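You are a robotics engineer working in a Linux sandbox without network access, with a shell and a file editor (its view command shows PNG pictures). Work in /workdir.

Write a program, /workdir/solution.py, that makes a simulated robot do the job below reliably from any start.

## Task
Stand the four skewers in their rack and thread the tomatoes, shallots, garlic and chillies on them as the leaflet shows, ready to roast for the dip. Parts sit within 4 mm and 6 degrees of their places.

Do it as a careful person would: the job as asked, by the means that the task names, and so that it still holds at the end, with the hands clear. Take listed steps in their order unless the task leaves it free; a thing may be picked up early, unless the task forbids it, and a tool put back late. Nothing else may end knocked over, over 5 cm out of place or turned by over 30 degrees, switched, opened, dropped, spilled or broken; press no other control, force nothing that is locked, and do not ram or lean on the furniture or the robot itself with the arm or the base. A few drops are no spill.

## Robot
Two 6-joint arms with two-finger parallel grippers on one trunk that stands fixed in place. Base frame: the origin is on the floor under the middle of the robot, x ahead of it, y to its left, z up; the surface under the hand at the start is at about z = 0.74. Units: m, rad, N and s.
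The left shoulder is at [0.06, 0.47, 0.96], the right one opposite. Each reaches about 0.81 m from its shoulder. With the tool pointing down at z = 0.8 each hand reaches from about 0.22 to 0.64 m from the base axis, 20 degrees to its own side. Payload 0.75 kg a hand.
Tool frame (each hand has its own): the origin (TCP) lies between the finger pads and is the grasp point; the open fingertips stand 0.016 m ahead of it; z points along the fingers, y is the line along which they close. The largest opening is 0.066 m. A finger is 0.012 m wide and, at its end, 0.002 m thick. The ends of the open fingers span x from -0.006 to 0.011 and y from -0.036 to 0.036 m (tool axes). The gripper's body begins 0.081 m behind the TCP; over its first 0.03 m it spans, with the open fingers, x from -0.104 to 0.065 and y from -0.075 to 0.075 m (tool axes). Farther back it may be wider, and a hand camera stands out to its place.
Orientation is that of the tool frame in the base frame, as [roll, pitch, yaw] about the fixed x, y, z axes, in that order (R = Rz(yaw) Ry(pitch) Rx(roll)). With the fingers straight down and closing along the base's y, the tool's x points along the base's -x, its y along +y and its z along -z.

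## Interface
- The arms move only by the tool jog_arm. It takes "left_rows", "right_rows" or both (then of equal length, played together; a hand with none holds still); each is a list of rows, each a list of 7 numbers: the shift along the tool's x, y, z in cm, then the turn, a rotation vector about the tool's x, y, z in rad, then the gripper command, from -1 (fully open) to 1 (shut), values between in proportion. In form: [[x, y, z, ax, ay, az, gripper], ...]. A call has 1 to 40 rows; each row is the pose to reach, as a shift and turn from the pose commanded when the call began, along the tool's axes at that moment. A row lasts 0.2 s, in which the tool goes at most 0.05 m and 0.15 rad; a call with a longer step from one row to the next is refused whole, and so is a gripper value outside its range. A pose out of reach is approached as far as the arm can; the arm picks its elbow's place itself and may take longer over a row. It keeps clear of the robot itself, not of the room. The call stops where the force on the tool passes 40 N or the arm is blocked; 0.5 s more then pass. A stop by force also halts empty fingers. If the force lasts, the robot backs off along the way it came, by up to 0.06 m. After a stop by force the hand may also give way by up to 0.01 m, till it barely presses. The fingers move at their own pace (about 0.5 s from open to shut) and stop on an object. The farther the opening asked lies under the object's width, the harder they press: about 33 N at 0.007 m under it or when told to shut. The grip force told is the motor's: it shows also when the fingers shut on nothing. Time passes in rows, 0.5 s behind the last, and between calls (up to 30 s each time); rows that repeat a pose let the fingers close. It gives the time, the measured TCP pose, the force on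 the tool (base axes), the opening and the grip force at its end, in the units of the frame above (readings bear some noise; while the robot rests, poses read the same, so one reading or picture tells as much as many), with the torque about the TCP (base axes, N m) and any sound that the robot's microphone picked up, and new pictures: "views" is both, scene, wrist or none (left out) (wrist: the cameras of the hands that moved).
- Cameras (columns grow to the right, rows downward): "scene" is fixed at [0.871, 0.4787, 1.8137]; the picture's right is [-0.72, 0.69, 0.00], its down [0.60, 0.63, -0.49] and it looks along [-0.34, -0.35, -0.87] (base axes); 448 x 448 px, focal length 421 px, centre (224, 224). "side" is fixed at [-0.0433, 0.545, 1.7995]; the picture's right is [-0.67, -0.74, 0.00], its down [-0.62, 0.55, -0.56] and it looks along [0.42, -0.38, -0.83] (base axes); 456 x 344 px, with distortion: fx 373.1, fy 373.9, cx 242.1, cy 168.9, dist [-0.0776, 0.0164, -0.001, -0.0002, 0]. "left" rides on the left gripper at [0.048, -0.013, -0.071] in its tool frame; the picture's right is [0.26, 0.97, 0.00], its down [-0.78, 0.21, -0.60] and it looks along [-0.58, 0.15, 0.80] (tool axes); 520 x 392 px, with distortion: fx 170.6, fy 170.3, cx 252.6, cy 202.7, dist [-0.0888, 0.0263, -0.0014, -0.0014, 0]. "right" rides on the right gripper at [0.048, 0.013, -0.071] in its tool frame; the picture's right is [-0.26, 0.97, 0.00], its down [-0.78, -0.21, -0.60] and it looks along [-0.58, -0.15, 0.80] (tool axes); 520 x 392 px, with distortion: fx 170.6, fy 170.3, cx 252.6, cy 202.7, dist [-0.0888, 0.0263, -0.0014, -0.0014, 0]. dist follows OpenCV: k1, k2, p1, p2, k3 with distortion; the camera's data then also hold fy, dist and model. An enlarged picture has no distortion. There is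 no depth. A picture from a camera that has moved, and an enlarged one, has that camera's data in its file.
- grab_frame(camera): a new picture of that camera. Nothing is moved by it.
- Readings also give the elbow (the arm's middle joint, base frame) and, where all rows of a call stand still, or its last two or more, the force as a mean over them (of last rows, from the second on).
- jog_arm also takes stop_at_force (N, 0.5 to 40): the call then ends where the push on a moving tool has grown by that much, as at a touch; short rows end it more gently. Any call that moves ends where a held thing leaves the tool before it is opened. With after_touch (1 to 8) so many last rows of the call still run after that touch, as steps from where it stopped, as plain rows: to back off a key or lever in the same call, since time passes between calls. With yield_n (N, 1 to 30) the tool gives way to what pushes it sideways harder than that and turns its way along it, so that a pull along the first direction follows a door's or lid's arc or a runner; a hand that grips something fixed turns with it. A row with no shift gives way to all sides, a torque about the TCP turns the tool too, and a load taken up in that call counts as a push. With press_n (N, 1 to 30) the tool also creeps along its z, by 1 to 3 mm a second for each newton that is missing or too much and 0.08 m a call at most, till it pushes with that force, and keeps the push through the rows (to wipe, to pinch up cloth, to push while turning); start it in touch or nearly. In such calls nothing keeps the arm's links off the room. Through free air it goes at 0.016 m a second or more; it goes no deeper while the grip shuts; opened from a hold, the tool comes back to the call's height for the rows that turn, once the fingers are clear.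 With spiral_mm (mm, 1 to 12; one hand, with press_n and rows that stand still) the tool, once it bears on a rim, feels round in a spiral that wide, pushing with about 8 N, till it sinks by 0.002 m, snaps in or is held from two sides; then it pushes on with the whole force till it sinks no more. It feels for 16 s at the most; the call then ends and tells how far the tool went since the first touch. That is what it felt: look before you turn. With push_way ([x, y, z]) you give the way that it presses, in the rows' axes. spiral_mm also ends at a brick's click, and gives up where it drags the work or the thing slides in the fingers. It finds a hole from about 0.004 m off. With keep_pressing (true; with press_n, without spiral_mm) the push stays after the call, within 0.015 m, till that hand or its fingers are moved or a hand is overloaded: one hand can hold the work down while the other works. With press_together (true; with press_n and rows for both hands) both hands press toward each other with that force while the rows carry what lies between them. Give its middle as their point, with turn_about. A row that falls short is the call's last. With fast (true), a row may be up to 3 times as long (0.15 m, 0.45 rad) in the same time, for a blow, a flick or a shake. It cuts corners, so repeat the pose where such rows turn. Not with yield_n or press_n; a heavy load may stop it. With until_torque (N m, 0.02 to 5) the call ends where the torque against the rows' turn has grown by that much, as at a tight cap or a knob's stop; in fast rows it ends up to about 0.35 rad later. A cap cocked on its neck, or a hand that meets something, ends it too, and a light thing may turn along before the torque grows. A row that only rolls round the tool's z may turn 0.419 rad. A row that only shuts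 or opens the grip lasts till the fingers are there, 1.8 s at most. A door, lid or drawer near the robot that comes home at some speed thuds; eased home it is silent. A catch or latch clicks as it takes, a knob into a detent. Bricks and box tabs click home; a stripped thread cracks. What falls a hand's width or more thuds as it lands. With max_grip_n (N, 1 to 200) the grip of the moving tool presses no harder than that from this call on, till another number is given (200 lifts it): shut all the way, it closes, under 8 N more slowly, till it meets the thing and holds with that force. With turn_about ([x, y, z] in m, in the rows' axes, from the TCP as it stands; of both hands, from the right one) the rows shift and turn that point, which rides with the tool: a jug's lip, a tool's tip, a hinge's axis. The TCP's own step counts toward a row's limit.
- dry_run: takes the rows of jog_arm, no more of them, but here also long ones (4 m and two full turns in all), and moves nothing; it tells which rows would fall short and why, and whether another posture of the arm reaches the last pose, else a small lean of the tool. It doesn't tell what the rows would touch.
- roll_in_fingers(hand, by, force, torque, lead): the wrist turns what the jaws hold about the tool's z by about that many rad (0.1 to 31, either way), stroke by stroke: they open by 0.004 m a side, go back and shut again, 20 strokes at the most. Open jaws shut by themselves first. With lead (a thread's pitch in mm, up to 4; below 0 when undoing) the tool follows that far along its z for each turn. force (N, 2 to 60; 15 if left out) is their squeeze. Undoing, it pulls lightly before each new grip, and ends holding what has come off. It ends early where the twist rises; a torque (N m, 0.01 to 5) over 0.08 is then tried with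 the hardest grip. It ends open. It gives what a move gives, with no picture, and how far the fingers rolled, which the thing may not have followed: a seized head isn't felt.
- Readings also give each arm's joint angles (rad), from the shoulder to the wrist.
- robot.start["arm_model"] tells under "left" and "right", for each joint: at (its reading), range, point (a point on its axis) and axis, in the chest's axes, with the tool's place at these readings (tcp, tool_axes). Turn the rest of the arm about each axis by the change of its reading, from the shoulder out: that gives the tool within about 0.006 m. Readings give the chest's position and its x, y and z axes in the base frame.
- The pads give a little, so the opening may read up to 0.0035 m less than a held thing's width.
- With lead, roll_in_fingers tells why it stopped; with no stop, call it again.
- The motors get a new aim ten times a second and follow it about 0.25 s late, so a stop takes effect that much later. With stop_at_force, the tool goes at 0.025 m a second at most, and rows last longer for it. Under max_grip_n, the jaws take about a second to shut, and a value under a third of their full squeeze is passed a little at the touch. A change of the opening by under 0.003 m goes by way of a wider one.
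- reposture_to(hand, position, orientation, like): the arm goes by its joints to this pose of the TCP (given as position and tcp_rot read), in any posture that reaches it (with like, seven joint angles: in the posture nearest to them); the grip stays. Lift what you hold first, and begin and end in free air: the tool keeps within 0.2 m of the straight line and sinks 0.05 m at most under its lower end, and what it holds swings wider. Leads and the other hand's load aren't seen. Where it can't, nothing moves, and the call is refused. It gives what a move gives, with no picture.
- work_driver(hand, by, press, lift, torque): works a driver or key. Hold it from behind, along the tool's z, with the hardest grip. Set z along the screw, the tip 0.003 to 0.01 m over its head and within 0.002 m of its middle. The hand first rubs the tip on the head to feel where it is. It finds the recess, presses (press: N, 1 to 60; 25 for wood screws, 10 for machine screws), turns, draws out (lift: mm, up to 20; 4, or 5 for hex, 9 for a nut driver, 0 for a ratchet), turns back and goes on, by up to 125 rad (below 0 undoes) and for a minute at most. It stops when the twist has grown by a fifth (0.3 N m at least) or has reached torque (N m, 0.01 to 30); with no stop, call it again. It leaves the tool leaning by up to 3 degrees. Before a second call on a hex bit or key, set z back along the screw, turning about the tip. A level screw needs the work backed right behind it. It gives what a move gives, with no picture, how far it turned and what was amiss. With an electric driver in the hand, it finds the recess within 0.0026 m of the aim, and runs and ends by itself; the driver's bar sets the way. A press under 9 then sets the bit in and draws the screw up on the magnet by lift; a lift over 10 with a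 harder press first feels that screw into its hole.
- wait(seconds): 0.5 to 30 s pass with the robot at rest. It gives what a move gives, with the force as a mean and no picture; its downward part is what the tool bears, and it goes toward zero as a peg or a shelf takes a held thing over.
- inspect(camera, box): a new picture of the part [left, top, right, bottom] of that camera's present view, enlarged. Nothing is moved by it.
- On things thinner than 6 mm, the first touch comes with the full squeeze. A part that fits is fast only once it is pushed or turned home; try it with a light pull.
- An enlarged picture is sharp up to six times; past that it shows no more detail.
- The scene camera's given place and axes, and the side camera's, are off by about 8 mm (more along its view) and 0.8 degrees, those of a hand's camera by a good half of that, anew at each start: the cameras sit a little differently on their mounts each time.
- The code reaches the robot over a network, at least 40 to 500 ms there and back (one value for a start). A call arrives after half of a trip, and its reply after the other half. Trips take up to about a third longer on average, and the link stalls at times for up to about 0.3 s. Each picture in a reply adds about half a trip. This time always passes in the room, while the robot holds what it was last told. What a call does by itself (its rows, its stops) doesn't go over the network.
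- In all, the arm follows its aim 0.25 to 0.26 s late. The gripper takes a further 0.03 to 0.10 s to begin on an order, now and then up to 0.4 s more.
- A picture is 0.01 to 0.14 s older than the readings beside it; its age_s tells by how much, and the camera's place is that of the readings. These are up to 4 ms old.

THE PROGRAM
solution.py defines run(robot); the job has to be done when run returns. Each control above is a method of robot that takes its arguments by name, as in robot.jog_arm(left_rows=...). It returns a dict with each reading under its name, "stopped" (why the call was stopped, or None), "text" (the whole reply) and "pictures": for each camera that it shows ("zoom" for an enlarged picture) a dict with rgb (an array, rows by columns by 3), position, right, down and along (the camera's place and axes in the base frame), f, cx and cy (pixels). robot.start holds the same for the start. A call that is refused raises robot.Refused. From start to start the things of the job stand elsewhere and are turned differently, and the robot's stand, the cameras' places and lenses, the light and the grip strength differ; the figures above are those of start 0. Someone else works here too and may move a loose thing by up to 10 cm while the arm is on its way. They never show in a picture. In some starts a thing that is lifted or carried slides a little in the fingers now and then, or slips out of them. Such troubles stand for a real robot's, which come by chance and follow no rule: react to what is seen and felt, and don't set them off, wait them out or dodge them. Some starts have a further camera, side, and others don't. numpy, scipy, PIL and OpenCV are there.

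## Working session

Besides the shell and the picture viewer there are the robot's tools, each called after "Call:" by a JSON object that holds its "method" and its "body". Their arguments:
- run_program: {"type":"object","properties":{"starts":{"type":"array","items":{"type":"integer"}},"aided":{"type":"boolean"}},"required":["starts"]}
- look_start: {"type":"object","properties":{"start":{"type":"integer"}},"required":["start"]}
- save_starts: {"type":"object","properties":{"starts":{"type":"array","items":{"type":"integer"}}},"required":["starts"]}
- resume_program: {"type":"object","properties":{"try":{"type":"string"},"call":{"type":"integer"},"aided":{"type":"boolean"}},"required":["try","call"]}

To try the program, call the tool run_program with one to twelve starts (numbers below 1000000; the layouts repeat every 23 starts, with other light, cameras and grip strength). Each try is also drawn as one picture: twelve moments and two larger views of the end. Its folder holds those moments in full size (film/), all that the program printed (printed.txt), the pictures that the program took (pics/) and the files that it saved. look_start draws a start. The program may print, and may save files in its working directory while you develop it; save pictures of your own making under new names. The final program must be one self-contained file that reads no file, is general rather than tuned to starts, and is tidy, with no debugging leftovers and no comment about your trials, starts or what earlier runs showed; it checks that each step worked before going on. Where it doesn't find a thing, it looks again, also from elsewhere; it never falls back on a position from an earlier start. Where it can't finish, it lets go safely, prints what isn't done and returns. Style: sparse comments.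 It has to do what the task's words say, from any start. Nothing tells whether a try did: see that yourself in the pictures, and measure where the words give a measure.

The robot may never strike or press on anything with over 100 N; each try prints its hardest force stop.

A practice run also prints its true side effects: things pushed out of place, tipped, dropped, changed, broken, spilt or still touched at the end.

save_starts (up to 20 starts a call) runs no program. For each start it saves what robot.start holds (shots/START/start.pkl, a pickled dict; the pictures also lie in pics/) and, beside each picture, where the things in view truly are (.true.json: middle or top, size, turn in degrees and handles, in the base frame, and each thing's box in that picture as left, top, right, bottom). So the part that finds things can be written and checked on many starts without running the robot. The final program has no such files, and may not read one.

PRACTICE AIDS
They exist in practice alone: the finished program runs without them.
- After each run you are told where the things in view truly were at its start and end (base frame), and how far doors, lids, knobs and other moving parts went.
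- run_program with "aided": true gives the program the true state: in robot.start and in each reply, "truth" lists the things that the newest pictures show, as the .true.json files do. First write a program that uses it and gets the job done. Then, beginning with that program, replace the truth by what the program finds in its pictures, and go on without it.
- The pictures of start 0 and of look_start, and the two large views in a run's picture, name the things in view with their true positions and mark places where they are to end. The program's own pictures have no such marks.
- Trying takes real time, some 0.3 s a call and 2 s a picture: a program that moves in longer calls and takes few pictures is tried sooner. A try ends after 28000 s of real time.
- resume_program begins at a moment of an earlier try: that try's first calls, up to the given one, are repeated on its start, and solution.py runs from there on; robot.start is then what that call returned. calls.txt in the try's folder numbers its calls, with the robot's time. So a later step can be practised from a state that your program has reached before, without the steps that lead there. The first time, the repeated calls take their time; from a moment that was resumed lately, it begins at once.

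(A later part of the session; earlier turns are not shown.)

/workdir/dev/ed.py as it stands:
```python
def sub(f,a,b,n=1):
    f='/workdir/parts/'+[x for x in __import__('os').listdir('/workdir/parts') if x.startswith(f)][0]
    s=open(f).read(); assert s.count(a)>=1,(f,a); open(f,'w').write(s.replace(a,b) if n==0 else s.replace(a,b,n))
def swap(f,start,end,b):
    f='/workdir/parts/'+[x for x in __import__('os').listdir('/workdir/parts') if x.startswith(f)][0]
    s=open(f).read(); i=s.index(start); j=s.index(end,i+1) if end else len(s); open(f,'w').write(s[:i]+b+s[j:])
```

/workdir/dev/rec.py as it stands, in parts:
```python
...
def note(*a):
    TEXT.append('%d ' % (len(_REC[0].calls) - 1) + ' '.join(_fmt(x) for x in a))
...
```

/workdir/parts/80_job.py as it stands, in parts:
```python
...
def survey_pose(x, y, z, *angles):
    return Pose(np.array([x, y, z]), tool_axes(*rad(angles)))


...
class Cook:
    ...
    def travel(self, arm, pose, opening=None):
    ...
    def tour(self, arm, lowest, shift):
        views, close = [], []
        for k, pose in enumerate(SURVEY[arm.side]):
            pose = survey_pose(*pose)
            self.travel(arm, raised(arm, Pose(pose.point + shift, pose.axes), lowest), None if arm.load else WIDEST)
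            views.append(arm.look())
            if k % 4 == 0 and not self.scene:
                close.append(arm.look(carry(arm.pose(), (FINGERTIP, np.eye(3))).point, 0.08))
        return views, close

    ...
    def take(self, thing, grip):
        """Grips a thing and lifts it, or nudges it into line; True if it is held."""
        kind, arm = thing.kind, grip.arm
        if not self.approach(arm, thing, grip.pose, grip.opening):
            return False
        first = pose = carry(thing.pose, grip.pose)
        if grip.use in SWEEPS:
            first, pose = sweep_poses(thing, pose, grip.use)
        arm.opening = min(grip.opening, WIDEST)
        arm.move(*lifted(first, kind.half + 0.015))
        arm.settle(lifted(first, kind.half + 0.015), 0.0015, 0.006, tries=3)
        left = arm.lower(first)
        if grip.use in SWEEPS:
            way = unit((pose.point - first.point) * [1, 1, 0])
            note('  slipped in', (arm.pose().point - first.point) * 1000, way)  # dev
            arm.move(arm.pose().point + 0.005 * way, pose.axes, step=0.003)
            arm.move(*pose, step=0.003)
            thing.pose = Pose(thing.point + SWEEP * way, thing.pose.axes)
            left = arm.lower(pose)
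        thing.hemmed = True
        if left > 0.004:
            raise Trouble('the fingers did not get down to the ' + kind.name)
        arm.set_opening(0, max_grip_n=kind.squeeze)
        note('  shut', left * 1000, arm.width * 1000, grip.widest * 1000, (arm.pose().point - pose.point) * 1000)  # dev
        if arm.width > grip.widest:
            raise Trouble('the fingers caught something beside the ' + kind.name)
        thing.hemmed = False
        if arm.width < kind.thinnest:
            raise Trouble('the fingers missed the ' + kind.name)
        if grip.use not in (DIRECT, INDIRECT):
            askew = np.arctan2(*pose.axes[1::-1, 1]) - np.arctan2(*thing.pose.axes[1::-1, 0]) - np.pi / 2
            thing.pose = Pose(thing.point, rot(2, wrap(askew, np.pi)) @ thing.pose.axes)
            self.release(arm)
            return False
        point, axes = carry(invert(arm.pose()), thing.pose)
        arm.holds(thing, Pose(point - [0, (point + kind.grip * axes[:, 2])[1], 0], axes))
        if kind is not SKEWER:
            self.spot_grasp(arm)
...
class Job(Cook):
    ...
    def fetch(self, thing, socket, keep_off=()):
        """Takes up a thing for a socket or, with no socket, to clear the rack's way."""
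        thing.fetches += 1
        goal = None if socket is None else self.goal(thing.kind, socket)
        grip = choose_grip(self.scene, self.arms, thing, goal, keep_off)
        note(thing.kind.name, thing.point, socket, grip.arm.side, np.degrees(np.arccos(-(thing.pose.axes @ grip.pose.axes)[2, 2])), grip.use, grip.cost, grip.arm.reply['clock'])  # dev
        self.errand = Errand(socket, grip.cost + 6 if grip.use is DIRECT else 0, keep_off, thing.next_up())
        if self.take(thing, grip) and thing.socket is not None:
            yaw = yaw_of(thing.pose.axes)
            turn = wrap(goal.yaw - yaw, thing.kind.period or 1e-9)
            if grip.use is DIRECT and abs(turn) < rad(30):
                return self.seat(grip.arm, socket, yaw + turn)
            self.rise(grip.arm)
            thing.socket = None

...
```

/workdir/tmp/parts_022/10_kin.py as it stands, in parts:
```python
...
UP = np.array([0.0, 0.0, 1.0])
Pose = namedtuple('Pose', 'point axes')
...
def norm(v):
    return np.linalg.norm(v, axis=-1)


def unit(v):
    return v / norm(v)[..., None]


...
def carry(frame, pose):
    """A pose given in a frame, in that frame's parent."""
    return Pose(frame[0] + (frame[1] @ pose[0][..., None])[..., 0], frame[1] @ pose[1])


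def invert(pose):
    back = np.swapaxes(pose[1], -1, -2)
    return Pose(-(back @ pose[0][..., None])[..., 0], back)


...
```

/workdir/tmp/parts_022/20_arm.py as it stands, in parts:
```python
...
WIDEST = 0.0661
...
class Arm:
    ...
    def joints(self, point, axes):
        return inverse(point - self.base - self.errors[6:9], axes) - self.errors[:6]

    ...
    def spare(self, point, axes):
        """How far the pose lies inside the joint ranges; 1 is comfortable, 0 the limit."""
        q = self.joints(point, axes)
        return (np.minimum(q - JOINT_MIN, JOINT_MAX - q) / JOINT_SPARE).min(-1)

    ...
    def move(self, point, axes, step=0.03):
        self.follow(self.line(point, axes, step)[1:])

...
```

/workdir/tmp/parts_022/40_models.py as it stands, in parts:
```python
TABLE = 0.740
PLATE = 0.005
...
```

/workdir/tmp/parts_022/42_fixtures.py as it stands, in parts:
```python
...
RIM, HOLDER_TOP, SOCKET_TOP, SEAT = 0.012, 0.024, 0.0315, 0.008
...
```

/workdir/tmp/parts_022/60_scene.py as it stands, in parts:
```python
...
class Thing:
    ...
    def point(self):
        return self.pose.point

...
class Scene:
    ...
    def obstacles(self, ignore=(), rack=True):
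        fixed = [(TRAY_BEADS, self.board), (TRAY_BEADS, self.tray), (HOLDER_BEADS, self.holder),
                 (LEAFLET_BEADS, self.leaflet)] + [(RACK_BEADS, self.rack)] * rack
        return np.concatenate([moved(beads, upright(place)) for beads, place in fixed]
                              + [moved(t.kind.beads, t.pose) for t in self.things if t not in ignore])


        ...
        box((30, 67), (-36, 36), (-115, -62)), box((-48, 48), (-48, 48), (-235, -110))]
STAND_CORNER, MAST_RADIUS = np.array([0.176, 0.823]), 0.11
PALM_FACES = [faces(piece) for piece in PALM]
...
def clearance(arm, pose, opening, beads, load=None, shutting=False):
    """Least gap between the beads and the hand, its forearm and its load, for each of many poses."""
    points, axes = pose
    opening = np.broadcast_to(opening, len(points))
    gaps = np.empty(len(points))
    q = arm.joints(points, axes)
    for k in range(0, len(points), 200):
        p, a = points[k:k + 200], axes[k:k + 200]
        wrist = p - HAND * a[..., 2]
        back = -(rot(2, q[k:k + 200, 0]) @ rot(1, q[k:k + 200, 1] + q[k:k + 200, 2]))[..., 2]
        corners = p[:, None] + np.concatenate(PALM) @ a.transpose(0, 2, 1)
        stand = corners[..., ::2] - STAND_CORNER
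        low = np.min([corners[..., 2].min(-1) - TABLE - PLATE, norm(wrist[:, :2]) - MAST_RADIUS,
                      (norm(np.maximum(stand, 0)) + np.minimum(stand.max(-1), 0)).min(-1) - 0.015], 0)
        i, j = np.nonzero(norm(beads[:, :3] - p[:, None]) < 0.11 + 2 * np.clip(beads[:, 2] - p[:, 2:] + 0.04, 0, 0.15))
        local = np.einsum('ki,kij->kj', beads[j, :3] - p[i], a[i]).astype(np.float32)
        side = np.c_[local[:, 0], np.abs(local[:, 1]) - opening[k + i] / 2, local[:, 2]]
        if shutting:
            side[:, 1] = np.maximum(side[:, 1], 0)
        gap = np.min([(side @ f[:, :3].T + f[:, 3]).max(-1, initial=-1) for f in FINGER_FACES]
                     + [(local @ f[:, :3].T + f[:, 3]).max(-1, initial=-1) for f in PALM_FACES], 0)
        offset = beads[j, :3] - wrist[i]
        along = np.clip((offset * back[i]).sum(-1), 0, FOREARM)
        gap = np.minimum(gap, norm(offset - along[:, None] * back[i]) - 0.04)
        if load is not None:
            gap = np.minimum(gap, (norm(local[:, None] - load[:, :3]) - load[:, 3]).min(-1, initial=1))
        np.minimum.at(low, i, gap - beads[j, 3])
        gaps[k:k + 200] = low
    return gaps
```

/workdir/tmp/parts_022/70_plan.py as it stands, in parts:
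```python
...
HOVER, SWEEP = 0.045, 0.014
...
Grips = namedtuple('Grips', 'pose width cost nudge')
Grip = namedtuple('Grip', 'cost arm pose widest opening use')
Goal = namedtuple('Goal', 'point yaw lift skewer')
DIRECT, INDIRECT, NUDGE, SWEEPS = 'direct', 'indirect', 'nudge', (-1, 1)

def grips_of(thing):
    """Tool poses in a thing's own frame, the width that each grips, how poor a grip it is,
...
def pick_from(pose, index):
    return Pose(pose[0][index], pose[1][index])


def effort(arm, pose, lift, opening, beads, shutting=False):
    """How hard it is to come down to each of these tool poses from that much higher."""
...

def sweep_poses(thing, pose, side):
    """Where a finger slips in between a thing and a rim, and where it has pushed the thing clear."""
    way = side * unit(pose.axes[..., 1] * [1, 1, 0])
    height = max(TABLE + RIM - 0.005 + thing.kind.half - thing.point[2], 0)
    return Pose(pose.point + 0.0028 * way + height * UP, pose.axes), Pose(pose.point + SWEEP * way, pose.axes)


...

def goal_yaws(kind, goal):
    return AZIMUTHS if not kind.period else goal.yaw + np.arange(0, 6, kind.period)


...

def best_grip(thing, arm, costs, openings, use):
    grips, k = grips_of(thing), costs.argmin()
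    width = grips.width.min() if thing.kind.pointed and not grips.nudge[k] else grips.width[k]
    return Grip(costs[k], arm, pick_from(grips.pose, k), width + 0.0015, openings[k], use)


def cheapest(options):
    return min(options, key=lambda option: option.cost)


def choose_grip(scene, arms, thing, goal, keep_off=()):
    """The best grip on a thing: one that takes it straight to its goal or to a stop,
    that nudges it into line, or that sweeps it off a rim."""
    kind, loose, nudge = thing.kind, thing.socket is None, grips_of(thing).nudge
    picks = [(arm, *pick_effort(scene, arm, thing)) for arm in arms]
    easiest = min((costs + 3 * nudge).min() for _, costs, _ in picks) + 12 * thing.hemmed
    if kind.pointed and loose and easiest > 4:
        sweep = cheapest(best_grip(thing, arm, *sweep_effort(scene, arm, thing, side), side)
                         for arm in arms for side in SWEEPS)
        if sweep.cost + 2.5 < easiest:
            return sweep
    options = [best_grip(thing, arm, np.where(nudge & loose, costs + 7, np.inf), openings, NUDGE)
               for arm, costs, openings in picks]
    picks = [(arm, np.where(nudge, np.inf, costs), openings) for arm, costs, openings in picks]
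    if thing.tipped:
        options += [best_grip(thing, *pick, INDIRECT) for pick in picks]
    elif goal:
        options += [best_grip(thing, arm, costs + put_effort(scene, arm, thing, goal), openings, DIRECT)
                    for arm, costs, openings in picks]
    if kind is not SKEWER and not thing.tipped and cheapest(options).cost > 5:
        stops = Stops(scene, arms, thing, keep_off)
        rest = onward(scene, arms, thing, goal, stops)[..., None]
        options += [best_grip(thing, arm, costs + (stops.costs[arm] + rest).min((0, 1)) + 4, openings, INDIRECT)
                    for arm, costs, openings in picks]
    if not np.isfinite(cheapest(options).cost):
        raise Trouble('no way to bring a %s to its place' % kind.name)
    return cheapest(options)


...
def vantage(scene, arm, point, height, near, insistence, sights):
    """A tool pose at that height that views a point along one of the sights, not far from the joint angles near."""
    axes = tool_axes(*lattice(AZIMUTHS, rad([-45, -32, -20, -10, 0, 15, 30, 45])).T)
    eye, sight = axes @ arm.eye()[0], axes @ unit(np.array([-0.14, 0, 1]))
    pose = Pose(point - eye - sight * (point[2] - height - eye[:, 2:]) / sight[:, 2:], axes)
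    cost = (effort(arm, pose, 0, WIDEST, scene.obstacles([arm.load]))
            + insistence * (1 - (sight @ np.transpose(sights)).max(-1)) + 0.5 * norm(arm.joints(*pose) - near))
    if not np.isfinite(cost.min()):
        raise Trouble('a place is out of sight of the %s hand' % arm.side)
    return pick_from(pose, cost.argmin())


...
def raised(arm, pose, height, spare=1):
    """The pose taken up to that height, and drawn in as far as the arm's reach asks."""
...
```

```bash
cd /workdir && cat dev/ed.py && cat dev/drop.py && cat dev/build.sh && cat parts/40_models.py parts/41_shapes.py parts/42_fixtures.py
```

```text
def sub(f,a,b,n=1):
    f='/workdir/parts/'+[x for x in __import__('os').listdir('/workdir/parts') if x.startswith(f)][0]
    s=open(f).read(); assert s.count(a)>=1,(f,a); open(f,'w').write(s.replace(a,b) if n==0 else s.replace(a,b,n))
def swap(f,start,end,b):
    f='/workdir/parts/'+[x for x in __import__('os').listdir('/workdir/parts') if x.startswith(f)][0]
    s=open(f).read(); i=s.index(start); j=s.index(end,i+1) if end else len(s); open(f,'w').write(s[:i]+b+s[j:])

_DROP = []
_follow = Arm.follow
def _dropping(self, path):
    """Lets the load go part of the way through a carry, unknown to the program."""
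    if self.load and self.load.kind.name in _DROP and 'travel' in _by() and len(path) > 5 and self.load.socket is None:
        _DROP.remove(self.load.kind.name)
        k = 2 + int(self.reply['clock'] * 100) % (len(path) - 3)
        _follow(self, path[:k])
        note('DROP', self.load.kind.name, self.load.point)
        load, hold, self.load = self.load, self.hold, None
        self.set_opening(self.width + 0.012); self.opening = 0
        self.load, self.hold = load, hold
        path = path[k:]
    _follow(self, path)
Arm.follow = _dropping
#!/bin/bash
cd /workdir
if [ "$1" = final ]; then cat parts/*.py | grep -v '# dev$' > solution.py; else cat parts/*.py dev/rec.py > solution.py; fi
python -c "import solution" && wc -l solution.py


TABLE = 0.740
PLATE = 0.005


def circle(radius, z, count=24):
    return radius * heading(np.arange(count) * 2 * np.pi / count) + z * UP


def globe(radii, heights, oval=1.0):
    return np.concatenate([circle(r, side * z, 28) for r, z in zip(radii, heights) for side in (1, -1)]) * [oval, 1 / oval, 1]


def loft(xs, ys, widths, heights, half):
    ring = circle(1, 0, 20)[:, [2, 0, 1]]
    points = np.concatenate([ring * [0, w, h] + [x, y, 0] for x, y, w, h in zip(xs, ys, widths, heights)])
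    return np.c_[points[:, :2], np.clip(points[:, 2], -half, half)]


def slab(length, width, low, high, corner=0.001):
    ring = circle(corner, 0, 16)
    ring = ring + np.sign(ring + [1e-9, 2e-9, 0]) * [length / 2 - corner, width / 2 - corner, 0]
    return np.r_[ring + low * UP, ring + high * UP]


def cylinder(radius, low, high):
    return np.r_[circle(radius, low), circle(radius, high)]


def lattice(*ranges):
    return np.stack(np.meshgrid(*ranges, indexing='ij'), -1).reshape(-1, len(ranges))


class Kind:
    """A vegetable, in mm from the middle of its hole. Its heading repeats after period;
    patch and slender bound its look from afar; fussy is how ill it takes a grip askew;
    beads (x, y, z, radius) stand for its bulk."""
    squeeze, grip = 12, 0.0

    def __init__(self, name, colour, period, patch, slender, fussy, points, beads, stem=None, soft=0.0):
        self.name, self.colour, self.period, self.fussy = name, colour, period, fussy
        self.patch, self.slender, self.soft = patch, slender, soft
        self.pointed = period > np.pi
        self.points, self.beads = points / 1000, np.array(beads) / 1000
        self.hulls = [self.points]
        self.half = self.points[:, 2].max()
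        self.reach = norm(self.points[:, :2]).max()
        self.thinnest = 1.4 * self.half
        self.parts = [Part(self.points, colour, 60)] + [
            Part(circle(0.0048, side * (self.half - 0.0003)), None, 20, facing=side * UP) for side in (1, -1)]
        if stem is not None:
            self.parts[0] = self.parts[0]._replace(behind=stem / 1000)
            self.parts.append(Part(stem / 1000, is_green, 20, self.points))

    def held(self, hold):
        """Its parts as they look when the fingers squeeze it."""
        squash = np.eye(3) + self.soft * (0.5 * np.outer(UP, UP) - np.outer(hold.axes[1], hold.axes[1]))
        return [part._replace(points=part.points @ squash) for part in self.parts]


TOMATO = Kind('tomato', is_red, 0, (14.5, 22.5), (1, 1.3), 0, globe(
    [20, 19.7, 18.5, 16.6, 13.5, 9.1], [1, 3.9, 7.6, 11.1, 14.1, 16.5]), [[0, 0, 0, 20]], soft=0.07)
SHALLOT = Kind('shallot', is_purple, np.pi, (9, 16), (1, 1.5), 0.8, globe(
    [14.7, 14.4, 13.4, 11.7, 9.45, 6.4], [0.5, 3.2, 6.25, 9.05, 11.5, 13.5], 1.05), [[0, 0, 0, 15.5]], soft=0.02)
GARLIC = Kind('garlic', is_cream, 2 * np.pi, (7.5, 13.5), (1, 2.1), 7, loft(
    [-16.7, -15.3, -12.9, -9.8, -6.1, -2.1, 2.1, 6.2, 9.9, 13.0, 15.3, 16.7],
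    [3.9, 3.3, 2.3, 1.4, 0.4, 0.1, -0.2, 0.5, 1.0, 2.0, 3.1, 3.8],
    [2.0, 4.4, 6.6, 8.3, 9.3, 10.1, 9.8, 8.9, 6.1, 4.0, 2.2, 0.9],
    [2.4, 5.1, 7.5, 9.8, 11.4, 12.5, 12.8, 10.4, 7.3, 4.8, 2.7, 1.2], 8.5),
    [[0, 0, 0, 10], [-8, 1, 0, 9], [7, 1, 0, 7.5], [13, 2.5, 0, 4]])
CHILLI = Kind('chilli', is_red, 2 * np.pi, (8, 15.5), (1.45, 4.6), 10, loft(
    [-27.3, -24.9, -21.0, -16.0, -9.7, -3.0, 4.0, 10.9, 17.0, 22.3, 26.2, 28.6],
    [3.4, 3.4, 2.5, 1.5, 0.5, 0.0, 0.0, 0.2, 1.1, 1.9, 2.8, 3.3],
    [1.8, 4.2, 5.7, 6.8, 7.6, 7.9, 7.9, 6.8, 4.8, 2.7, 1.5, 0.5],
    [3.5, 5.6, 7.0, 8.9, 11.9, 12.9, 12.8, 11.0, 5.8, 4.1, 2.3, 0.8], 7.4),
    [[0, 0, 0, 8], [-8, 0.5, 0, 8], [8, 0, 0, 7.5], [-16, 1.5, 0, 7], [16, 1, 0, 5.5], [-23, 3, 0, 5.5],
     [24, 2.5, 0, 4], [-29, 5, 0, 4], [-34, 8, 0, 3]], loft([-26, -35.6], [3.8, 9], [4, 1.6], [4.6, 1.7], 8))
KINDS = TOMATO, SHALLOT, GARLIC, CHILLI

RACK_SIZE, TRAY_SIZE, HOLDER_SIZE, LEAFLET = np.array([[0.29, 0.0905], [0.34, 0.26], [0.22, 0.036], [0.3, 0.42]])
RIM, HOLDER_TOP, SOCKET_TOP, SEAT = 0.012, 0.024, 0.0315, 0.008
SOCKETS = np.array([-1.5, -0.5, 0.5, 1.5])[:, None] * [0.07, 0, 0]
SLOTS = np.array([-1.5, -0.5, 0.5, 1.5])[:, None] * [0.06, 0, 0]
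TIP_ANGLE = rad(70)
RACK_PLATE = Part(slab(*RACK_SIZE, 0.001, RIM), is_darker, 120)
RACK_RINGS = [Part(circle(radius, SOCKET_TOP) + socket, None, 24) for socket in SOCKETS for radius in (0.0142, 0.0098)]
BOARD = Part(slab(*TRAY_SIZE, 0.001, RIM, 0.024), is_wood, 120)


def shaft(low, tip):
    return Part(np.r_[cylinder(0.002, low, tip - 0.0103), circle(0.0003, tip)], None, 64)


class Skewer:
    """The kind of the skewers, from the end of the handle."""
    name, period, pointed, fussy, squeeze, half, reach = 'skewer', 0, False, 0, 200, 0.012, 0.012
    length, guard, grip, thinnest = 0.162, 0.0503, 0.078, 0.0008
    points = cylinder(0.002, guard, length)
    hulls = [points, cylinder(0.007, 0.024, guard), circle(0.0122, guard)]
    beads = np.array([[0, 0, z, 0.007] for z in (0.007, 0.018, 0.03)] + [[0, 0, 0.047, 0.012]]
                     + [[0, 0, z, 0.003] for z in np.linspace(0.063, 0.159, 13)])
    disc = cylinder(0.0122, guard - 0.0025, guard)
    parts = [Part(cylinder(0.007, 0.0026, guard - 0.003), is_brown, 60, disc), Part(circle(0.0122, guard), is_grey, 30),
             shaft(guard + 0.004, length)]

    def held(self, hold):
        return self.parts[:2]


SKEWER = Skewer()
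```

```bash
cd /workdir && cat parts/55_layout.py parts/50_calib.py
```

```text
CELL = 0.003
GRID = np.stack(np.meshgrid(np.arange(0.15, 0.85, CELL), np.arange(-0.65, 0.85, CELL), [0.0], indexing='ij'), -1)[:, :, 0]
Place = namedtuple('Place', 'point yaw')


def plan_view(views, height, feature):
    """A map of some feature of the pictures, as it lies at that height."""
    points = GRID + height * UP
    total, weights = np.zeros((2,) + GRID.shape[:2])
    for view in views:
        weight = view.sees(points) * (view.point[2] - height) ** 2 / norm(points - view.point) ** 6
        weight *= (points - view.point) @ view.axes[:, 2] > 0.03
        rgb = view.sample(view.project(points))
        total += weight * feature(*chroma(rgb, view.arm.white), rgb.mean(-1) / np.median(view.rgb[:200]))
        weights += weight
    return (total / (weights + 1e-3)).astype(np.float32)


def match(image, template, angles, allowed=True):
    """Where a template, given as a function of its own x and y, fits a map best."""
    steps = np.arange(-75, 76) * CELL
    offsets = np.stack(np.meshgrid(steps, steps, [0.0], indexing='ij'), -1)[:, :, 0]
    best = -np.inf, None
    for angle in angles:
        kernel = template((offsets @ rot(2, angle))[..., :2]).astype(np.float32)
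        scores = cv2.filter2D(image, -1, kernel, borderType=cv2.BORDER_CONSTANT) * allowed
        if scores.max() > best[0]:
            best = scores.max(), Place(GRID[np.unravel_index(scores.argmax(), scores.shape)] + TABLE * UP, angle)
    return best


def outside(points, size):
    """Distance of points outside a centred rectangle; negative within."""
    gaps = np.abs(points[..., :2]) - size / 2
    return norm(np.maximum(gaps, 0)) + np.minimum(gaps.max(-1), 0)


def band(size, inner, outer):
    def template(points):
        gap = outside(points, size)
        plus = (gap > inner[0]) & (gap <= inner[1])
        minus = (gap > outer[0]) & (gap <= outer[1]) & ~plus
        return plus / plus.sum() - minus / minus.sum()
    return template


def beyond(place, size, points):
    return outside((points - place.point) @ rot(2, place.yaw), size)


def find_rack(views):
    dark = plan_view(views, TABLE + RIM / 2, lambda a, b, light: ramp(light, 0.6, 0.4) * is_grey(a, b, light))
    score, place = match(dark, band(RACK_SIZE, (-0.05, 0), (0, 0.02)), rad(np.arange(0, 180, 3)))
    result = fit(views, [RACK_PLATE], place.point, rot(2, place.yaw), [0.004, 0.004, 0.001, 0.002, 0.002, 0.03])
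    if score < 0.4 or result.score < 0.4:
        raise Trouble('the rack was not found')
    return Place(result.point, yaw_of(result.axes))


def find_trays(views):
    """The wooden board and the steel tray."""
    def lines(a, b, light):
        return np.minimum(norm(np.stack(np.gradient(np.log(light + 0.1)), -1)), 0.1) * 10

    angles = rad(np.arange(-90, 90))
    wood = plan_view(views, TABLE + RIM / 2, is_wood)
    score, board = match(wood, band(TRAY_SIZE, (-0.05, 0), (0, 0.02)), angles[::2])
    edges = plan_view(views, TABLE + RIM / 2, lines)
    clear = beyond(board, TRAY_SIZE, GRID) > 0.12
    other, tray = match(edges, band(TRAY_SIZE, (-0.009, 0.001), (-0.03, 0.015)), angles, clear)
    if score < 0.4 or other < 0.12:
        raise Trouble('the board or the tray was not found')
    point, axes = fit(views, [BOARD], board.point, rot(2, board.yaw), [0.003, 0.003, 0.0005, 0.001, 0.001, 0.02])[:2]
    return Place(np.r_[point[:2], TABLE], yaw_of(axes)), tray


def find_holder(views, board):
    """The skewers' holder, by their grey guards against the wood."""
    def guards(points):
        gaps = norm(points[..., None, :] - SLOTS[:, :2]).min(-1)
        return (gaps < 0.011) / (gaps < 0.011).sum() - 0.5 * (gaps < 0.024) / (gaps < 0.024).sum()

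    grey = plan_view(views, TABLE + PLATE + SKEWER.guard, lambda a, b, light: is_grey(a, b, light) * ramp(light, 0.4, 0.6))
    angles = board.yaw + np.pi / 2 + rad(np.arange(-12, 13, 2))
    score, holder = match(grey, guards, angles, beyond(board, TRAY_SIZE, GRID) < -0.06)
    if score < 0.1:
        raise Trouble('the skewers were not found')
    return holder


def find_leaflet(views):
    """The middle of the leaflet's foot, by its white lower margin."""
    def margin(points):
        along = np.abs(points[..., 1]) < LEAFLET[1] / 2
        plus = along & (np.abs(points[..., 0] - 0.009) < 0.009)
        minus = ~plus & (outside(points - [0.009, 0], np.array([0.018, LEAFLET[1]])) < 0.02) & (points[..., 0] < 0.018)
        return plus / plus.sum() - minus / minus.sum()

    paper = plan_view(views, TABLE, lambda a, b, light: np.log(np.maximum(light, 0.95)))
    return match(paper, margin, rad(np.arange(-24, 25, 2)), (GRID[..., 0] > 0.6) & (np.abs(GRID[..., 1]) < 0.35))[1]


Sighting = namedtuple('Sighting', 'view kind ray noise')
ERROR_SIZES = np.r_[[0.025] * 6, [0.005] * 3, [0.004] * 3, [0.007] * 3]


def on_table(point):
    return 0.2 < point[0] < 0.83 and -0.62 < point[1] < 0.8


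def sightings(view, kinds=KINDS):
    found = []
    for colour in dict.fromkeys(kind.colour for kind in kinds):
        for ray, radius, slender, yellow in blobs(view, colour):
            for kind in kinds:
                point = view.at_height(ray, TABLE + kind.half + PLATE / 2)
                far = norm(point - view.point)
                if (kind.colour is colour and far < 0.75 and on_table(point)
                        and kind.patch[0] < 1000 * radius * far < kind.patch[1]
                        and kind.slender[0] <= slender < kind.slender[1]):
                    found.append(Sighting(view, kind, ray, 0.001 + 0.002 * far + 0.1 * kind.reach * kind.pointed))
    return found


def ground(sighting):
    return sighting.view.at_height(sighting.ray, TABLE + sighting.kind.half + PLATE / 2)


def cluster(seen, points, radius, least=3):
    """Groups the sightings of one thing, nearest views first."""
    groups = []
    for k in np.argsort([norm(p - s.view.point) for s, p in zip(seen, points)]):
        s, point = seen[k], points[k]
        gaps = [norm(np.mean(points[g[:4]], 0) - point)
                if seen[g[0]].kind is s.kind and all(seen[j].view is not s.view for j in g) else 1
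                for g in groups]
        if gaps and min(gaps) < radius * max(1, norm(point - s.view.point) / 0.35):
            groups[np.argmin(gaps)].append(k)
        else:
            groups.append([k])
    return [[seen[k] for k in g] for g in groups if len(g) >= least]


def adjust(arms, groups, tips, heights=None):
    """Bundle adjustment of the arms' errors and the things' places; returns the places."""
    seen = [s for g in groups for s in g]
    thing = np.repeat(np.arange(len(groups)), [len(g) for g in groups])
    rays, noise = np.array([s.ray for s in seen]), np.array([s.noise for s in seen])
    joints = np.array([s.view.q for s in seen])
    mine = [np.array([s.view.arm is arm for s in seen]) for arm in arms]
    start = np.array([np.median([ground(s) for s in g], 0) for g in groups])
    leeway = np.tile([0.05, 0.05, 0.004], (len(groups), 1))
    for k, height in enumerate(heights or []):
        if height:
            start[k, 2], leeway[k, 2] = height, 0.0005

    def misfits(x):
        places = start + x[15 * len(arms):].reshape(-1, 3) * leeway
        local, extra = np.zeros(rays.shape), []
        for k, arm in enumerate(arms):
            arm.errors = x[15 * k:15 * k + 15] * ERROR_SIZES
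            point, axes = arm.pose(joints[mine[k]])
            eye, eye_axes = arm.eye()
            local[mine[k]] = (np.einsum('ki,kij->kj', places[thing[mine[k]]] - point, axes) - eye) @ eye_axes
            for corner, ray in tips[arm]:
                extra.extend(np.cross((corner - eye) @ eye_axes, ray) / 0.0002)
        return places, np.cross(local, rays), extra

    def residuals(x):
        _, gaps, extra = misfits(x)
        gaps = gaps / noise[:, None]
        size = norm(gaps)[:, None] + 1e-9
        return np.r_[(gaps * np.sqrt(4 * np.log1p(size ** 2 / 4)) / size).ravel(), extra, x]

    first = np.r_[np.concatenate([arm.errors / ERROR_SIZES for arm in arms]), np.zeros(start.size)]
    places = misfits(least_squares(residuals, first, ftol=1e-4, max_nfev=25).x)[0]
    for view in {s.view for s in seen}:
        view.place()
    return places


def fingertips(views):
    """The fingertips' upper corners: where they are on the tool and in which direction they are seen."""
    view = views[0]
    light = cv2.GaussianBlur(np.max([v.rgb.max(-1) for v in views], 0).astype(np.float32), (0, 0), 0.7)
    dark = (light < np.mean(np.percentile(light, [3, 40]))).astype(np.uint8)
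    dark = cv2.morphologyEx(dark, cv2.MORPH_OPEN, np.ones((2, 2), np.uint8), anchor=(0, 0))
    pixels = np.argwhere(dark)[:, ::-1]
    found = []
    for side in (1, -1):
        corner = FINGERTIP + [0, side * view.width / 2, 0]
        expected, outward = view.project(view.tool[0] + np.array([corner, corner + [0.004, -0.002 * side, 0]])
                                         @ view.tool[1].T)
        near = pixels[norm(pixels - expected) < 0.2 * view.focal[0]]
        if len(near) > 50:
            height = near @ unit(outward - expected)
            found.append((corner, view.rays(near[height > height.max() - 1].mean(0))[0]))
    return found


def grey_point(views):
    rgb = np.array([view.smooth[:200:4, ::4] for view in views])
    a, b = chroma(rgb, (0, 0))
    grey = (rgb[..., 1] > 70) & (rgb.max(-1) < 245) & (np.hypot(a, b) < 0.2)
    return np.array([np.median(a[grey]), np.median(b[grey])])


def fit_piece(views, kind, point, yaw, sigma):
    """Best fit of an upright vegetable; tries all headings if yaw is None."""
    parts = kind.parts[:1]
    if yaw is None and kind.period:
        starts = np.arange(0, kind.period, np.pi / 4)
        fits = [fit(views, parts, point, rot(2, a), np.r_[sigma[:5], 0.25, sigma[6:]], 2) for a in starts]
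        best = max(fits, key=lambda f: f.score)
        return fit(views, parts, best.point, best.axes, np.r_[sigma[:5], 0.1, sigma[6:]])
    return fit(views, parts, point, rot(2, yaw or 0.0), sigma)


def fit_tipped(views, kind, point):
    """Best fit of a vegetable that may lie any way."""
    rolls = np.arange(0, 360, 45) if kind.pointed else (15, 40, 65, 90)
    yaw, roll = rad(lattice(np.arange(0, 360, 30), rolls)).T
    fits = [fit(views, kind.parts, point, axes, [0.003, 0.003, 0.004, 0.14, 0.14, 0.17], 2)
            for axes in rot(2, yaw) @ rot(0, roll)]
    fits = [fit(views, kind.parts, *f[:2], [0.001] * 3 + [0.1] * 3 + [0.01], 4)
            for f in sorted(fits, key=lambda f: -f.score)[:12]]
    best = max(fits, key=lambda f: f.score * f.count ** 0.1)
    return best._replace(axes=best.axes @ rot(0, np.pi * (best.axes[2, 2] < 0 and not kind.pointed)))


def calibrate(arms, views, tips):
    """Learns the arms' errors from the vegetables seen in many postures; returns their sightings."""
    seen = {arm: [s for view in views[arm] for s in sightings(view)] for arm in arms}
    maps = []
    for arm in arms:
        for radius in (0.03, 0.02, 0.01):
            groups = cluster(seen[arm], np.array([ground(s) for s in seen[arm]]), radius)
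            if len(groups) < 4:
                raise Trouble('too few vegetables seen to check the arms by')
            places = adjust([arm], groups, tips)
        maps.append([(g[0].kind, p) for g, p in zip(groups, places)])
    shifts = np.array([p - o for kind, p in maps[0] for other, o in maps[1] if kind is other and norm(p - o) < 0.1])
    shift = shifts[np.argmax(np.exp(-(norm(shifts - shifts[:, None]) / 0.015) ** 2).sum(1))]
    both = seen[arms[0]] + seen[arms[1]]
    for radius in (0.018, 0.008):
        points = np.array([ground(s) + shift * (s.view.arm is arms[1]) for s in both])
        groups, shift = cluster(both, points, radius), 0
        places = adjust(arms, groups, tips)
    exact = []
    for group, place in zip(groups, places):
        kind = group[0].kind
        near = sorted(group, key=lambda s: norm(s.view.point - place))[:5]
        whole = fit_piece([s.view for s in near], kind, place, None, [0.003] * 3 + [0.01] * 3)
        rays = []
        for s in group:
            own = fit([s.view], kind.parts[:1], whole.point, whole.axes, [0.0015] * 3 + [0.002] * 3, 2)
            local = (own.point - s.view.point) @ s.view.axes
            if own.score > 0.7 and own.count > 50:
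                rays.append(Sighting(s.view, kind, unit(local), 0.00015 + 0.0006 * norm(local)))
        if len(rays) >= 2:
            exact.append(rays)
    return exact
```

```bash
cd /workdir && python - <<'EOF'
import sys; sys.path.insert(0,'dev')
from ed import *
sub('70', "Grip = namedtuple('Grip', 'cost arm pose widest opening use')", "Grip = namedtuple('Grip', 'cost arm pose widest opening use sweep')")
sub('70', "DIRECT, INDIRECT, NUDGE, SWEEPS = 'direct', 'indirect', 'nudge', (-1, 1)", "DIRECT, INDIRECT, NUDGE = 'direct', 'indirect', 'nudge'")
swap('70', "def sweep_poses(", "def goal_yaws(", '''def sweep_poses(scene, thing, pose, side):
    """Where a finger slips in between a thing and a rim, and where it has pushed the thing clear."""
    way = side * unit(pose.axes[..., 1] * [1, 1, 0])
    height = max(TABLE + RIM - 0.005 + thing.kind.half - thing.point[2], 0)
    length = np.clip((thing.point[0] - scene.front + 0.02) / np.maximum(-way[..., :1], 1e-6), 0.004, SWEEP)
    return Pose(pose.point + 0.0028 * way + height * UP, pose.axes), Pose(pose.point + length * way, pose.axes)


def sweep_effort(scene, arm, thing, side):
    grips, beads = grips_of(thing), scene.obstacles([thing])
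    pose = carry(thing.pose, grips.pose)
    first, last = sweep_poses(scene, thing, pose, side)
    openings = grips.width + 0.008
    tall = beads[beads[:, 2] + beads[:, 3] > TABLE + RIM + 0.0045]
    costs = effort(arm, first, HOVER, openings, tall), effort(arm, last, HOVER, openings, beads, True)
    curtailed = norm(last.point - pose.point) < SWEEP - 1e-6
    return np.max(costs, 0) + grips.cost + np.where(curtailed, np.where(grips.nudge, np.inf, 1), 2 * grips.nudge), openings


''')
swap('70', "def best_grip(", "def cheapest(", '''def best_grip(thing, arm, costs, openings, use, sweep=0):
    grips, k = grips_of(thing), costs.argmin()
    width = grips.width.min() if thing.kind.pointed and not grips.nudge[k] else grips.width[k]
    return Grip(costs[k], arm, pick_from(grips.pose, k), width + 0.0015, openings[k], NUDGE if grips.nudge[k] else use, sweep)


''')
sub('70', """        sweep = cheapest(best_grip(thing, arm, *sweep_effort(scene, arm, thing, side), side)
                         for arm in arms for side in SWEEPS)""", """        sweep = cheapest(best_grip(thing, arm, *sweep_effort(scene, arm, thing, side), INDIRECT, side)
                         for arm in arms for side in (-1, 1))""")
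sub('80', """        if grip.use in SWEEPS:
            first, pose = sweep_poses(thing, pose, grip.use)
""", """        if grip.sweep:
            first, pose = sweep_poses(self.scene, thing, pose, grip.sweep)
""")
sub('80', """        if grip.use in SWEEPS:
            way = unit((pose.point - first.point) * [1, 1, 0])
            note('  slipped in', (arm.pose().point - first.point) * 1000, way)  # dev
            arm.move(arm.pose().point + 0.005 * way, pose.axes, step=0.003)
            arm.move(*pose, step=0.003)
            thing.pose = Pose(thing.point + SWEEP * way, thing.pose.axes)
""", """        if grip.sweep:
            note('  slipped in', (arm.pose().point - first.point) * 1000, (pose.point - first.point) * 1000)  # dev
            arm.move(arm.pose().point + 0.45 * (pose.point - first.point) * [1, 1, 0], pose.axes, step=0.003)
            arm.move(*pose, step=0.003)
            thing.pose = carry(pose, invert(grip.pose))
""")
sub('80', "        if grip.use not in (DIRECT, INDIRECT):", "        if grip.use is NUDGE:")
sub('80', "grip.use, grip.cost,", "grip.use, grip.sweep, grip.cost,")
# shoulder
sub('60', "STAND_CORNER, MAST_RADIUS = np.array([0.176, 0.823]), 0.11", "STAND_CORNER, MAST_RADIUS, SHOULDER_RADIUS = np.array([0.176, 0.823]), 0.11, 0.105")
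sub('60', """        low = np.min([corners[..., 2].min(-1) - TABLE - PLATE, norm(wrist[:, :2]) - MAST_RADIUS,
""", """        shoulder = norm((corners - arm.base)[..., :2]) - SHOULDER_RADIUS + np.maximum(corners[..., 2] - 1.0, 0)
        low = np.min([corners[..., 2].min(-1) - TABLE - PLATE, norm(wrist[:, :2]) - MAST_RADIUS, shoulder.min(-1),
""")
# tour
sub('80', """            pose = survey_pose(*pose)
            self.travel(arm, raised(arm, Pose(pose.point + shift, pose.axes), lowest), None if arm.load else WIDEST)
""", """            pose = raised(arm, survey_pose(*pose), lowest)
            shifted = Pose(pose.point + shift, pose.axes)
            self.travel(arm, shifted if arm.spare(*shifted) > 0.15 else pose, None if arm.load else WIDEST)
""")
# vantage
sub('70', """            + insistence * (1 - (sight @ np.transpose(sights)).max(-1)) + 0.5 * norm(arm.joints(*pose) - near))
""", """            + insistence * (1 - (sight @ np.transpose(sights)).max(-1)) + 0.5 * norm(arm.joints(*pose) - near)
            + 60 * bool(arm.load) * np.maximum(scene.front - pose.point[:, 0], 0))
""")
EOF
dev/build.sh; grep -n "SWEEPS" parts/*; cat parts/30_vision.py
```

```text
2356 solution.py


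def picture_axes(picture):
    u, _, v = np.linalg.svd(np.c_[picture['right'], picture['down'], picture['along']])
    return u @ v


def ramp(x, low, high):
    return np.clip((x - low) / (high - low), 0, 1)


def chroma(rgb, white):
    """Redness and yellowness against grey."""
    logs = np.log(rgb + 10)
    return logs[..., 0] - logs[..., 1] - white[0], logs[..., 1] - logs[..., 2] - white[1]


def slopes(rgb):
    """How fast light and colour change along the rows."""
    channels = rgb @ np.array([[1 / 3, 1.2, 0], [1 / 3, -1.2, 1.8], [1 / 3, 0, -1.8]], np.float32)
    return norm(np.gradient(channels, axis=1))


def is_red(a, b, light):
    return ramp(a - np.maximum(b - 0.35, 0), 0.4, 0.75) * ramp(b, -0.13, -0.03)


def is_purple(a, b, light):
    return ramp(a, 0.2, 0.42) * ramp(b, -0.03, -0.12)


def is_cream(a, b, light):
    return ramp(b, 0.05, 0.12) * ramp(b, 0.4, 0.28) * ramp(a, 0.3, 0.2) * ramp(a, -0.03, 0.03)


def is_green(a, b, light):
    return ramp(a, -0.05, -0.15)


def is_wood(a, b, light):
    return ramp(b, 0.22, 0.38) * ramp(a, 0.75, 0.55) * ramp(a, 0.0, 0.12)


def is_brown(a, b, light):
    return ramp(a, 0.1, 0.22) * ramp(b, 0.15, 0.3)


def is_grey(a, b, light):
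    return ramp(np.hypot(a, b), 0.25, 0.1)


def is_darker(a, b, light):
    low, high = light.min(-1, keepdims=True), light.max(-1, keepdims=True)
    return ramp(light, high + 1, low) * is_grey(a, b, light)


BLADE = np.array([[9, 0, 15], [-3, 0, 15], [9, 2.5, 15], [-3, 2.5, 15],
                  [13, 4, -44], [-18, 4, -44], [16, 29, -33], [-13, 29, -33]]) / 1000
KNUCKLE = np.array([[x, y, z] for x in (22, -21)
                    for y, z in ((4, -44), (30, -38), (38, -42), (23, -75), (8, -75))]) / 1000


def fingers(width):
    return [(piece + [0, width / 2, 0]) * [1, side, 1] for side in (1, -1) for piece in (BLADE, KNUCKLE)]


class View:
    """A picture of a hand camera with its calibrated place."""

    def __init__(self, arm, picture):
        self.arm, self.q, self.width = arm, arm.q, arm.width
        self.rgb = picture['rgb']
        self.size = np.array(self.rgb.shape[1::-1])
        self.focal = np.array([picture['f'], picture.get('fy', picture['f'])])
        self.centre = np.array([picture['cx'], picture['cy']]) - 0.5
        self.dist = np.array(picture.get('dist', np.zeros(5)), float)
        self.place()

    def place(self):
        self.tool = point, axes = self.arm.pose(self.q)
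        eye, eye_axes = self.arm.eye()
        self.point, self.axes = point + axes @ eye, axes @ eye_axes
        self.__dict__.pop('hidden', None)

    @cached_property
    def smooth(self):
        return cv2.GaussianBlur(self.rgb.astype(np.float32), (0, 0), 0.6 if self.focal[0] < 300 else 1.0)

    @cached_property
    def grain(self):
        """The slope that noise alone gives."""
        return np.percentile(slopes(self.smooth[::4]), 40) + 0.05

    @cached_property
    def hidden(self):
        """Mask of the fingers and the picture's border."""
        mask = self.shadow([self.tool[0] + piece @ self.tool[1].T for piece in fingers(self.width)])
        mask[:2] = mask[-2:] = mask[:, :2] = mask[:, -2:] = True
        return mask

    def shadow(self, bodies):
        mask = np.zeros(self.size[::-1], np.uint8)
        for body in bodies:
            outline = self.project(silhouette(self, body, 100)[0])
            cv2.fillPoly(mask, [np.clip(outline, -3000, 3000).round().astype(np.int32)], 1)
        reach = 2 * int(self.focal[0] / 130 + 1) + 1
        return cv2.dilate(mask, np.ones((reach, reach), np.uint8)) > 0

    def without(self, bodies):
        """The same picture with these convex bodies masked as well."""
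        view = copy(self)
        view.smooth, view.grain, view.hidden = self.smooth, self.grain, self.hidden | self.shadow(bodies)
        return view

    def in_tool(self):
        """The same picture with its place given in the tool frame."""
        view = self.without([])
        view.point, view.axes = self.arm.eye()
        return view

    def flat(self, points):
        local = (points - self.point) @ self.axes
        return np.clip(local[..., :2] / np.maximum(local[..., 2:], 0.002), -20, 20)

    def project(self, points):
        xy = self.flat(points)
        k1, k2, p1, p2, _ = self.dist
        r2 = np.minimum((xy ** 2).sum(-1, keepdims=True), 6)
        skew = 2 * xy.prod(-1, keepdims=True) * [p1, p2] + (r2 + 2 * xy ** 2) * [p2, p1]
        return self.centre + self.focal * (xy * (1 + k1 * r2 + k2 * r2 ** 2) + skew)

    def rays(self, pixels):
        """Directions in the camera frame."""
        seen = ((np.asarray(pixels, float) - self.centre) / self.focal).reshape(-1, 1, 2)
        xy = cv2.undistortPointsIter(seen, np.eye(3), self.dist, None, None, (cv2.TERM_CRITERIA_COUNT, 25, 0))
        return unit(np.c_[xy[:, 0], np.ones(len(xy))])

    def at_height(self, rays, z):
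        world = rays @ self.axes.T
        return self.point + world * ((z - self.point[2]) / np.minimum(world[..., 2], -1e-3))[..., None]

    def sees(self, points):
        pixels = np.clip(self.project(points).round(), 0, self.size - 1).astype(int)
        return ~self.hidden[pixels[..., 1], pixels[..., 0]]

    def sample(self, pixels):
        pixels = pixels.astype(np.float32)
        return cv2.remap(self.smooth, pixels[..., 0], pixels[..., 1], cv2.INTER_LINEAR,
                         borderMode=cv2.BORDER_REPLICATE)


def silhouette(view, points, count):
    """Points along the outline of a convex body, and the outline's direction there."""
    rays = points - view.point
    axes = max((view.axes, rot(1, np.pi)), key=lambda axes: (unit(rays) @ axes[:, 2]).min())
    depth = np.maximum(rays @ axes[:, 2:], 0.002)
    flat = rays @ axes[:, :2] / depth
    ring = cv2.convexHull(flat.astype(np.float32), returnPoints=False)[:, 0]
    ring = np.r_[ring, ring[0]]
    length = np.r_[0, np.cumsum(norm(np.diff(flat[ring], axis=0)))]
    at = (np.arange(count) + 0.5) / count * length[-1]
    k = np.clip(np.searchsorted(length, at) - 1, 0, len(ring) - 2)
    t = ((at - length[k]) / (length[k + 1] - length[k] + 1e-12))[:, None]
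    first, second = points[ring[k]], points[ring[k + 1]]
    near, far = depth[ring[k]], depth[ring[k + 1]]
    t = t * near / (t * near + (1 - t) * far)
    return first + t * (second - first), (second - first) / (norm(second - first)[:, None] + 1e-12)


def find_edges(view, pixels, normals, reach, colour, rim):
    """Offsets and strengths of the likeliest edges across an outline; its colour may fade over rim pixels."""
    near, spread = (2, 1) if view.focal[0] < 300 else (3, 2)
    inset = near + rim
    steps = np.arange(-reach - inset, reach + inset + 1)
    across = pixels[:, None] + normals[:, None] * steps[:, None]
    rgb = np.mean([view.sample(across + k * normals[:, None, ::-1] * [1, -1]) for k in (-spread, 0, spread)], 0)

    def shifted(values, by):
        return values[:, inset + by:len(steps) - inset + by]

    light, slope = rgb.mean(-1), slopes(rgb)
    before, here, after = (shifted(slope, k) for k in (-1, 0, 1))
    contrast = here / (shifted(light, 0) + 25)
    strength = contrast / (contrast + 0.02) * ramp(here / view.grain, 1.2, 3) * (here >= before) * (here > after)
    if colour:
        like = colour(*chroma(rgb, view.arm.white), light)
        inside = np.max([shifted(like, -near - k) * (1 - 0.3 * k / (rim + 1)) for k in range(rim + 1)], 0)
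        strength *= (0.25 + 0.75 * inside) * (1 - 0.5 * shifted(like, near))
    offsets = steps[inset:-inset] + 0.5 * (before - after) / np.minimum(before + after - 2 * here, -1e-6)
    best = np.argsort(-strength, axis=1)[:, :5]
    return np.take_along_axis(offsets, best, 1), np.take_along_axis(strength, best, 1)


Part = namedtuple('Part', 'points colour count behind facing', defaults=[None, None])
Fit = namedtuple('Fit', 'point axes score count scores size', defaults=[1.0])


def measure(views, parts, point, axes, pivot, sigma):
    """Edges near a model's outline: their offsets in metres and how these change with the pose."""
    found = []
    for view in views:
        for number, part in enumerate(parts):
            points, along = silhouette(view, point + part.points @ axes.T, part.count)
            keep = view.sees(points)
            if part.facing is not None:
                keep &= unit(view.point - points) @ axes @ part.facing > 0.15
            if part.behind is not None:
                cover = cv2.convexHull(view.flat(point + part.behind @ axes.T).astype(np.float32))
                keep &= [cv2.pointPolygonTest(cover, p, True) < -0.005 for p in view.flat(points).tolist()]
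            if keep.sum() < 2:
                continue
            points, along = points[keep], along[keep]
            pixels = view.project(points)
            flow = np.stack([view.project(points + 1e-5 * e) - pixels for e in np.eye(3)], -1) / 1e-5
            tangent = np.einsum('kij,kj->ki', flow, along)
            normals = tangent[:, ::-1] * [1, -1] / (norm(tangent)[:, None] + 1e-9)
            push = np.einsum('ki,kij->kj', normals, flow)
            pixel = 1 / (norm(push) + 1e-9)
            lever = points - point - axes @ pivot
            jacobian = np.c_[push, np.cross(lever, push), (lever * push).sum(-1)] * pixel[:, None]
            reach = int(np.clip((2.5 * norm(jacobian * sigma) / pixel).max() + 3, 4, 90))
            offsets, strengths = find_edges(view, pixels, normals, reach, part.colour,
                                            int(min(0.0025 / np.median(pixel), 14)))
            found.append((jacobian, offsets * pixel[:, None], strengths, np.maximum(0.7 * pixel, 0.0003),
                          np.full(len(points), number)))
    return [np.concatenate(column) for column in zip(*found)]


def fit(views, parts, point, axes, sigma, rounds=3, pivot=np.zeros(3), size=1.0):
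    """Fits a model's outline to the pictures. sigma: how far it may be shifted, turned about pivot and scaled."""
    sigma = np.r_[sigma, 1e-5][:7]
    trials = np.random.default_rng(0).normal(size=(400, 7))
    trials[0] = 0
    total, search = np.zeros(7), sigma
    result = nothing = Fit(point, axes, 0.0, 0, np.zeros(len(parts)), size)
    for turn in range(rounds):
        edges = measure(views, parts, result.point, result.axes * result.size, pivot, search)
        if not edges or len(edges[0]) < 8:
            return nothing
        jacobian, offsets, strengths, noise, numbers = edges
        step, scale, loose = np.zeros(7), 1.0, norm(jacobian * search)
        for _ in range(3 if turn < rounds - 1 else 0):
            steps = step + trials * search * scale
            gaps = (steps @ jacobian.T)[..., None] - offsets
            width = (noise + 0.25 * scale * loose)[:, None]
            scores = (strengths / (1 + (gaps / width) ** 2)).max(-1).mean(-1)
            step = steps[np.argmax(scores - 0.004 * (((total + steps) / sigma) ** 2).sum(-1))]
            scale *= 0.4
        for widen in (2.5, 2, 1.5, 1, 1):
            gaps = offsets - (jacobian @ step)[:, None]
            match = strengths / (1 + (gaps / (widen * noise[:, None])) ** 2) ** 2
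            pick = np.arange(len(gaps)), match.argmax(1)
            weight = match[pick] / noise ** 2
            normal = (jacobian.T * weight) @ jacobian + np.diag(1 / sigma ** 2)
            step = np.linalg.solve(normal, (jacobian.T * weight) @ offsets[pick] - total / sigma ** 2)
        total += step
        good = (ramp(strengths, 0.08, 0.25) * (np.abs(gaps) < 1.5 * noise[:, None])).max(1)
        scores = (np.bincount(numbers, good, len(parts)) + 1) / (np.bincount(numbers, None, len(parts)) + 1)
        turned = expm(step[3:6]) @ result.axes
        result = Fit(result.point + step[:3] + (result.axes - turned) @ pivot, turned,
                     good.mean(), len(good), scores, result.size + step[6])
        search = 0.3 * search
    return result


def blobs(view, colour):
    """Patches of a colour: direction, angular radius, length over width and yellowness of each."""
    a, b = chroma(view.smooth, view.arm.white)
    mask = ((colour(a, b, None) > 0.5) & (view.smooth.max(-1) > 45) & ~view.hidden).astype(np.uint8)
    mask = cv2.morphologyEx(mask, cv2.MORPH_CLOSE, np.ones((3, 3), np.uint8))
    edge = cv2.dilate(view.hidden.astype(np.uint8), np.ones((3, 3), np.uint8))
    found = []
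    for outline in cv2.findContours(mask, cv2.RETR_EXTERNAL, cv2.CHAIN_APPROX_NONE)[0]:
        outline = outline[:, 0]
        if len(outline) < 10 or edge[outline[:, 1], outline[:, 0]].any():
            continue
        rays = view.rays(outline)
        middle = unit(rays.mean(0))
        across = unit(np.cross(middle, [0, 1, 0]))
        plane = np.array([across, np.cross(middle, across)])
        flat = (rays @ plane.T / (rays @ middle)[:, None]).astype(np.float32)
        m = cv2.moments(cv2.convexHull(flat) * 1000)
        if m['m00'] < 1:
            continue
        low, high = np.linalg.eigvalsh([[m['mu20'], m['mu11']], [m['mu11'], m['mu02']]])
        ray = unit(middle + np.array([m['m10'], m['m01']]) / m['m00'] / 1000 @ plane)
        found.append((ray, np.sqrt(m['m00'] / np.pi) / 1000, np.sqrt(high / max(low, 1e-9)),
                      np.median(b[outline[:, 1], outline[:, 0]])))
    return found
```

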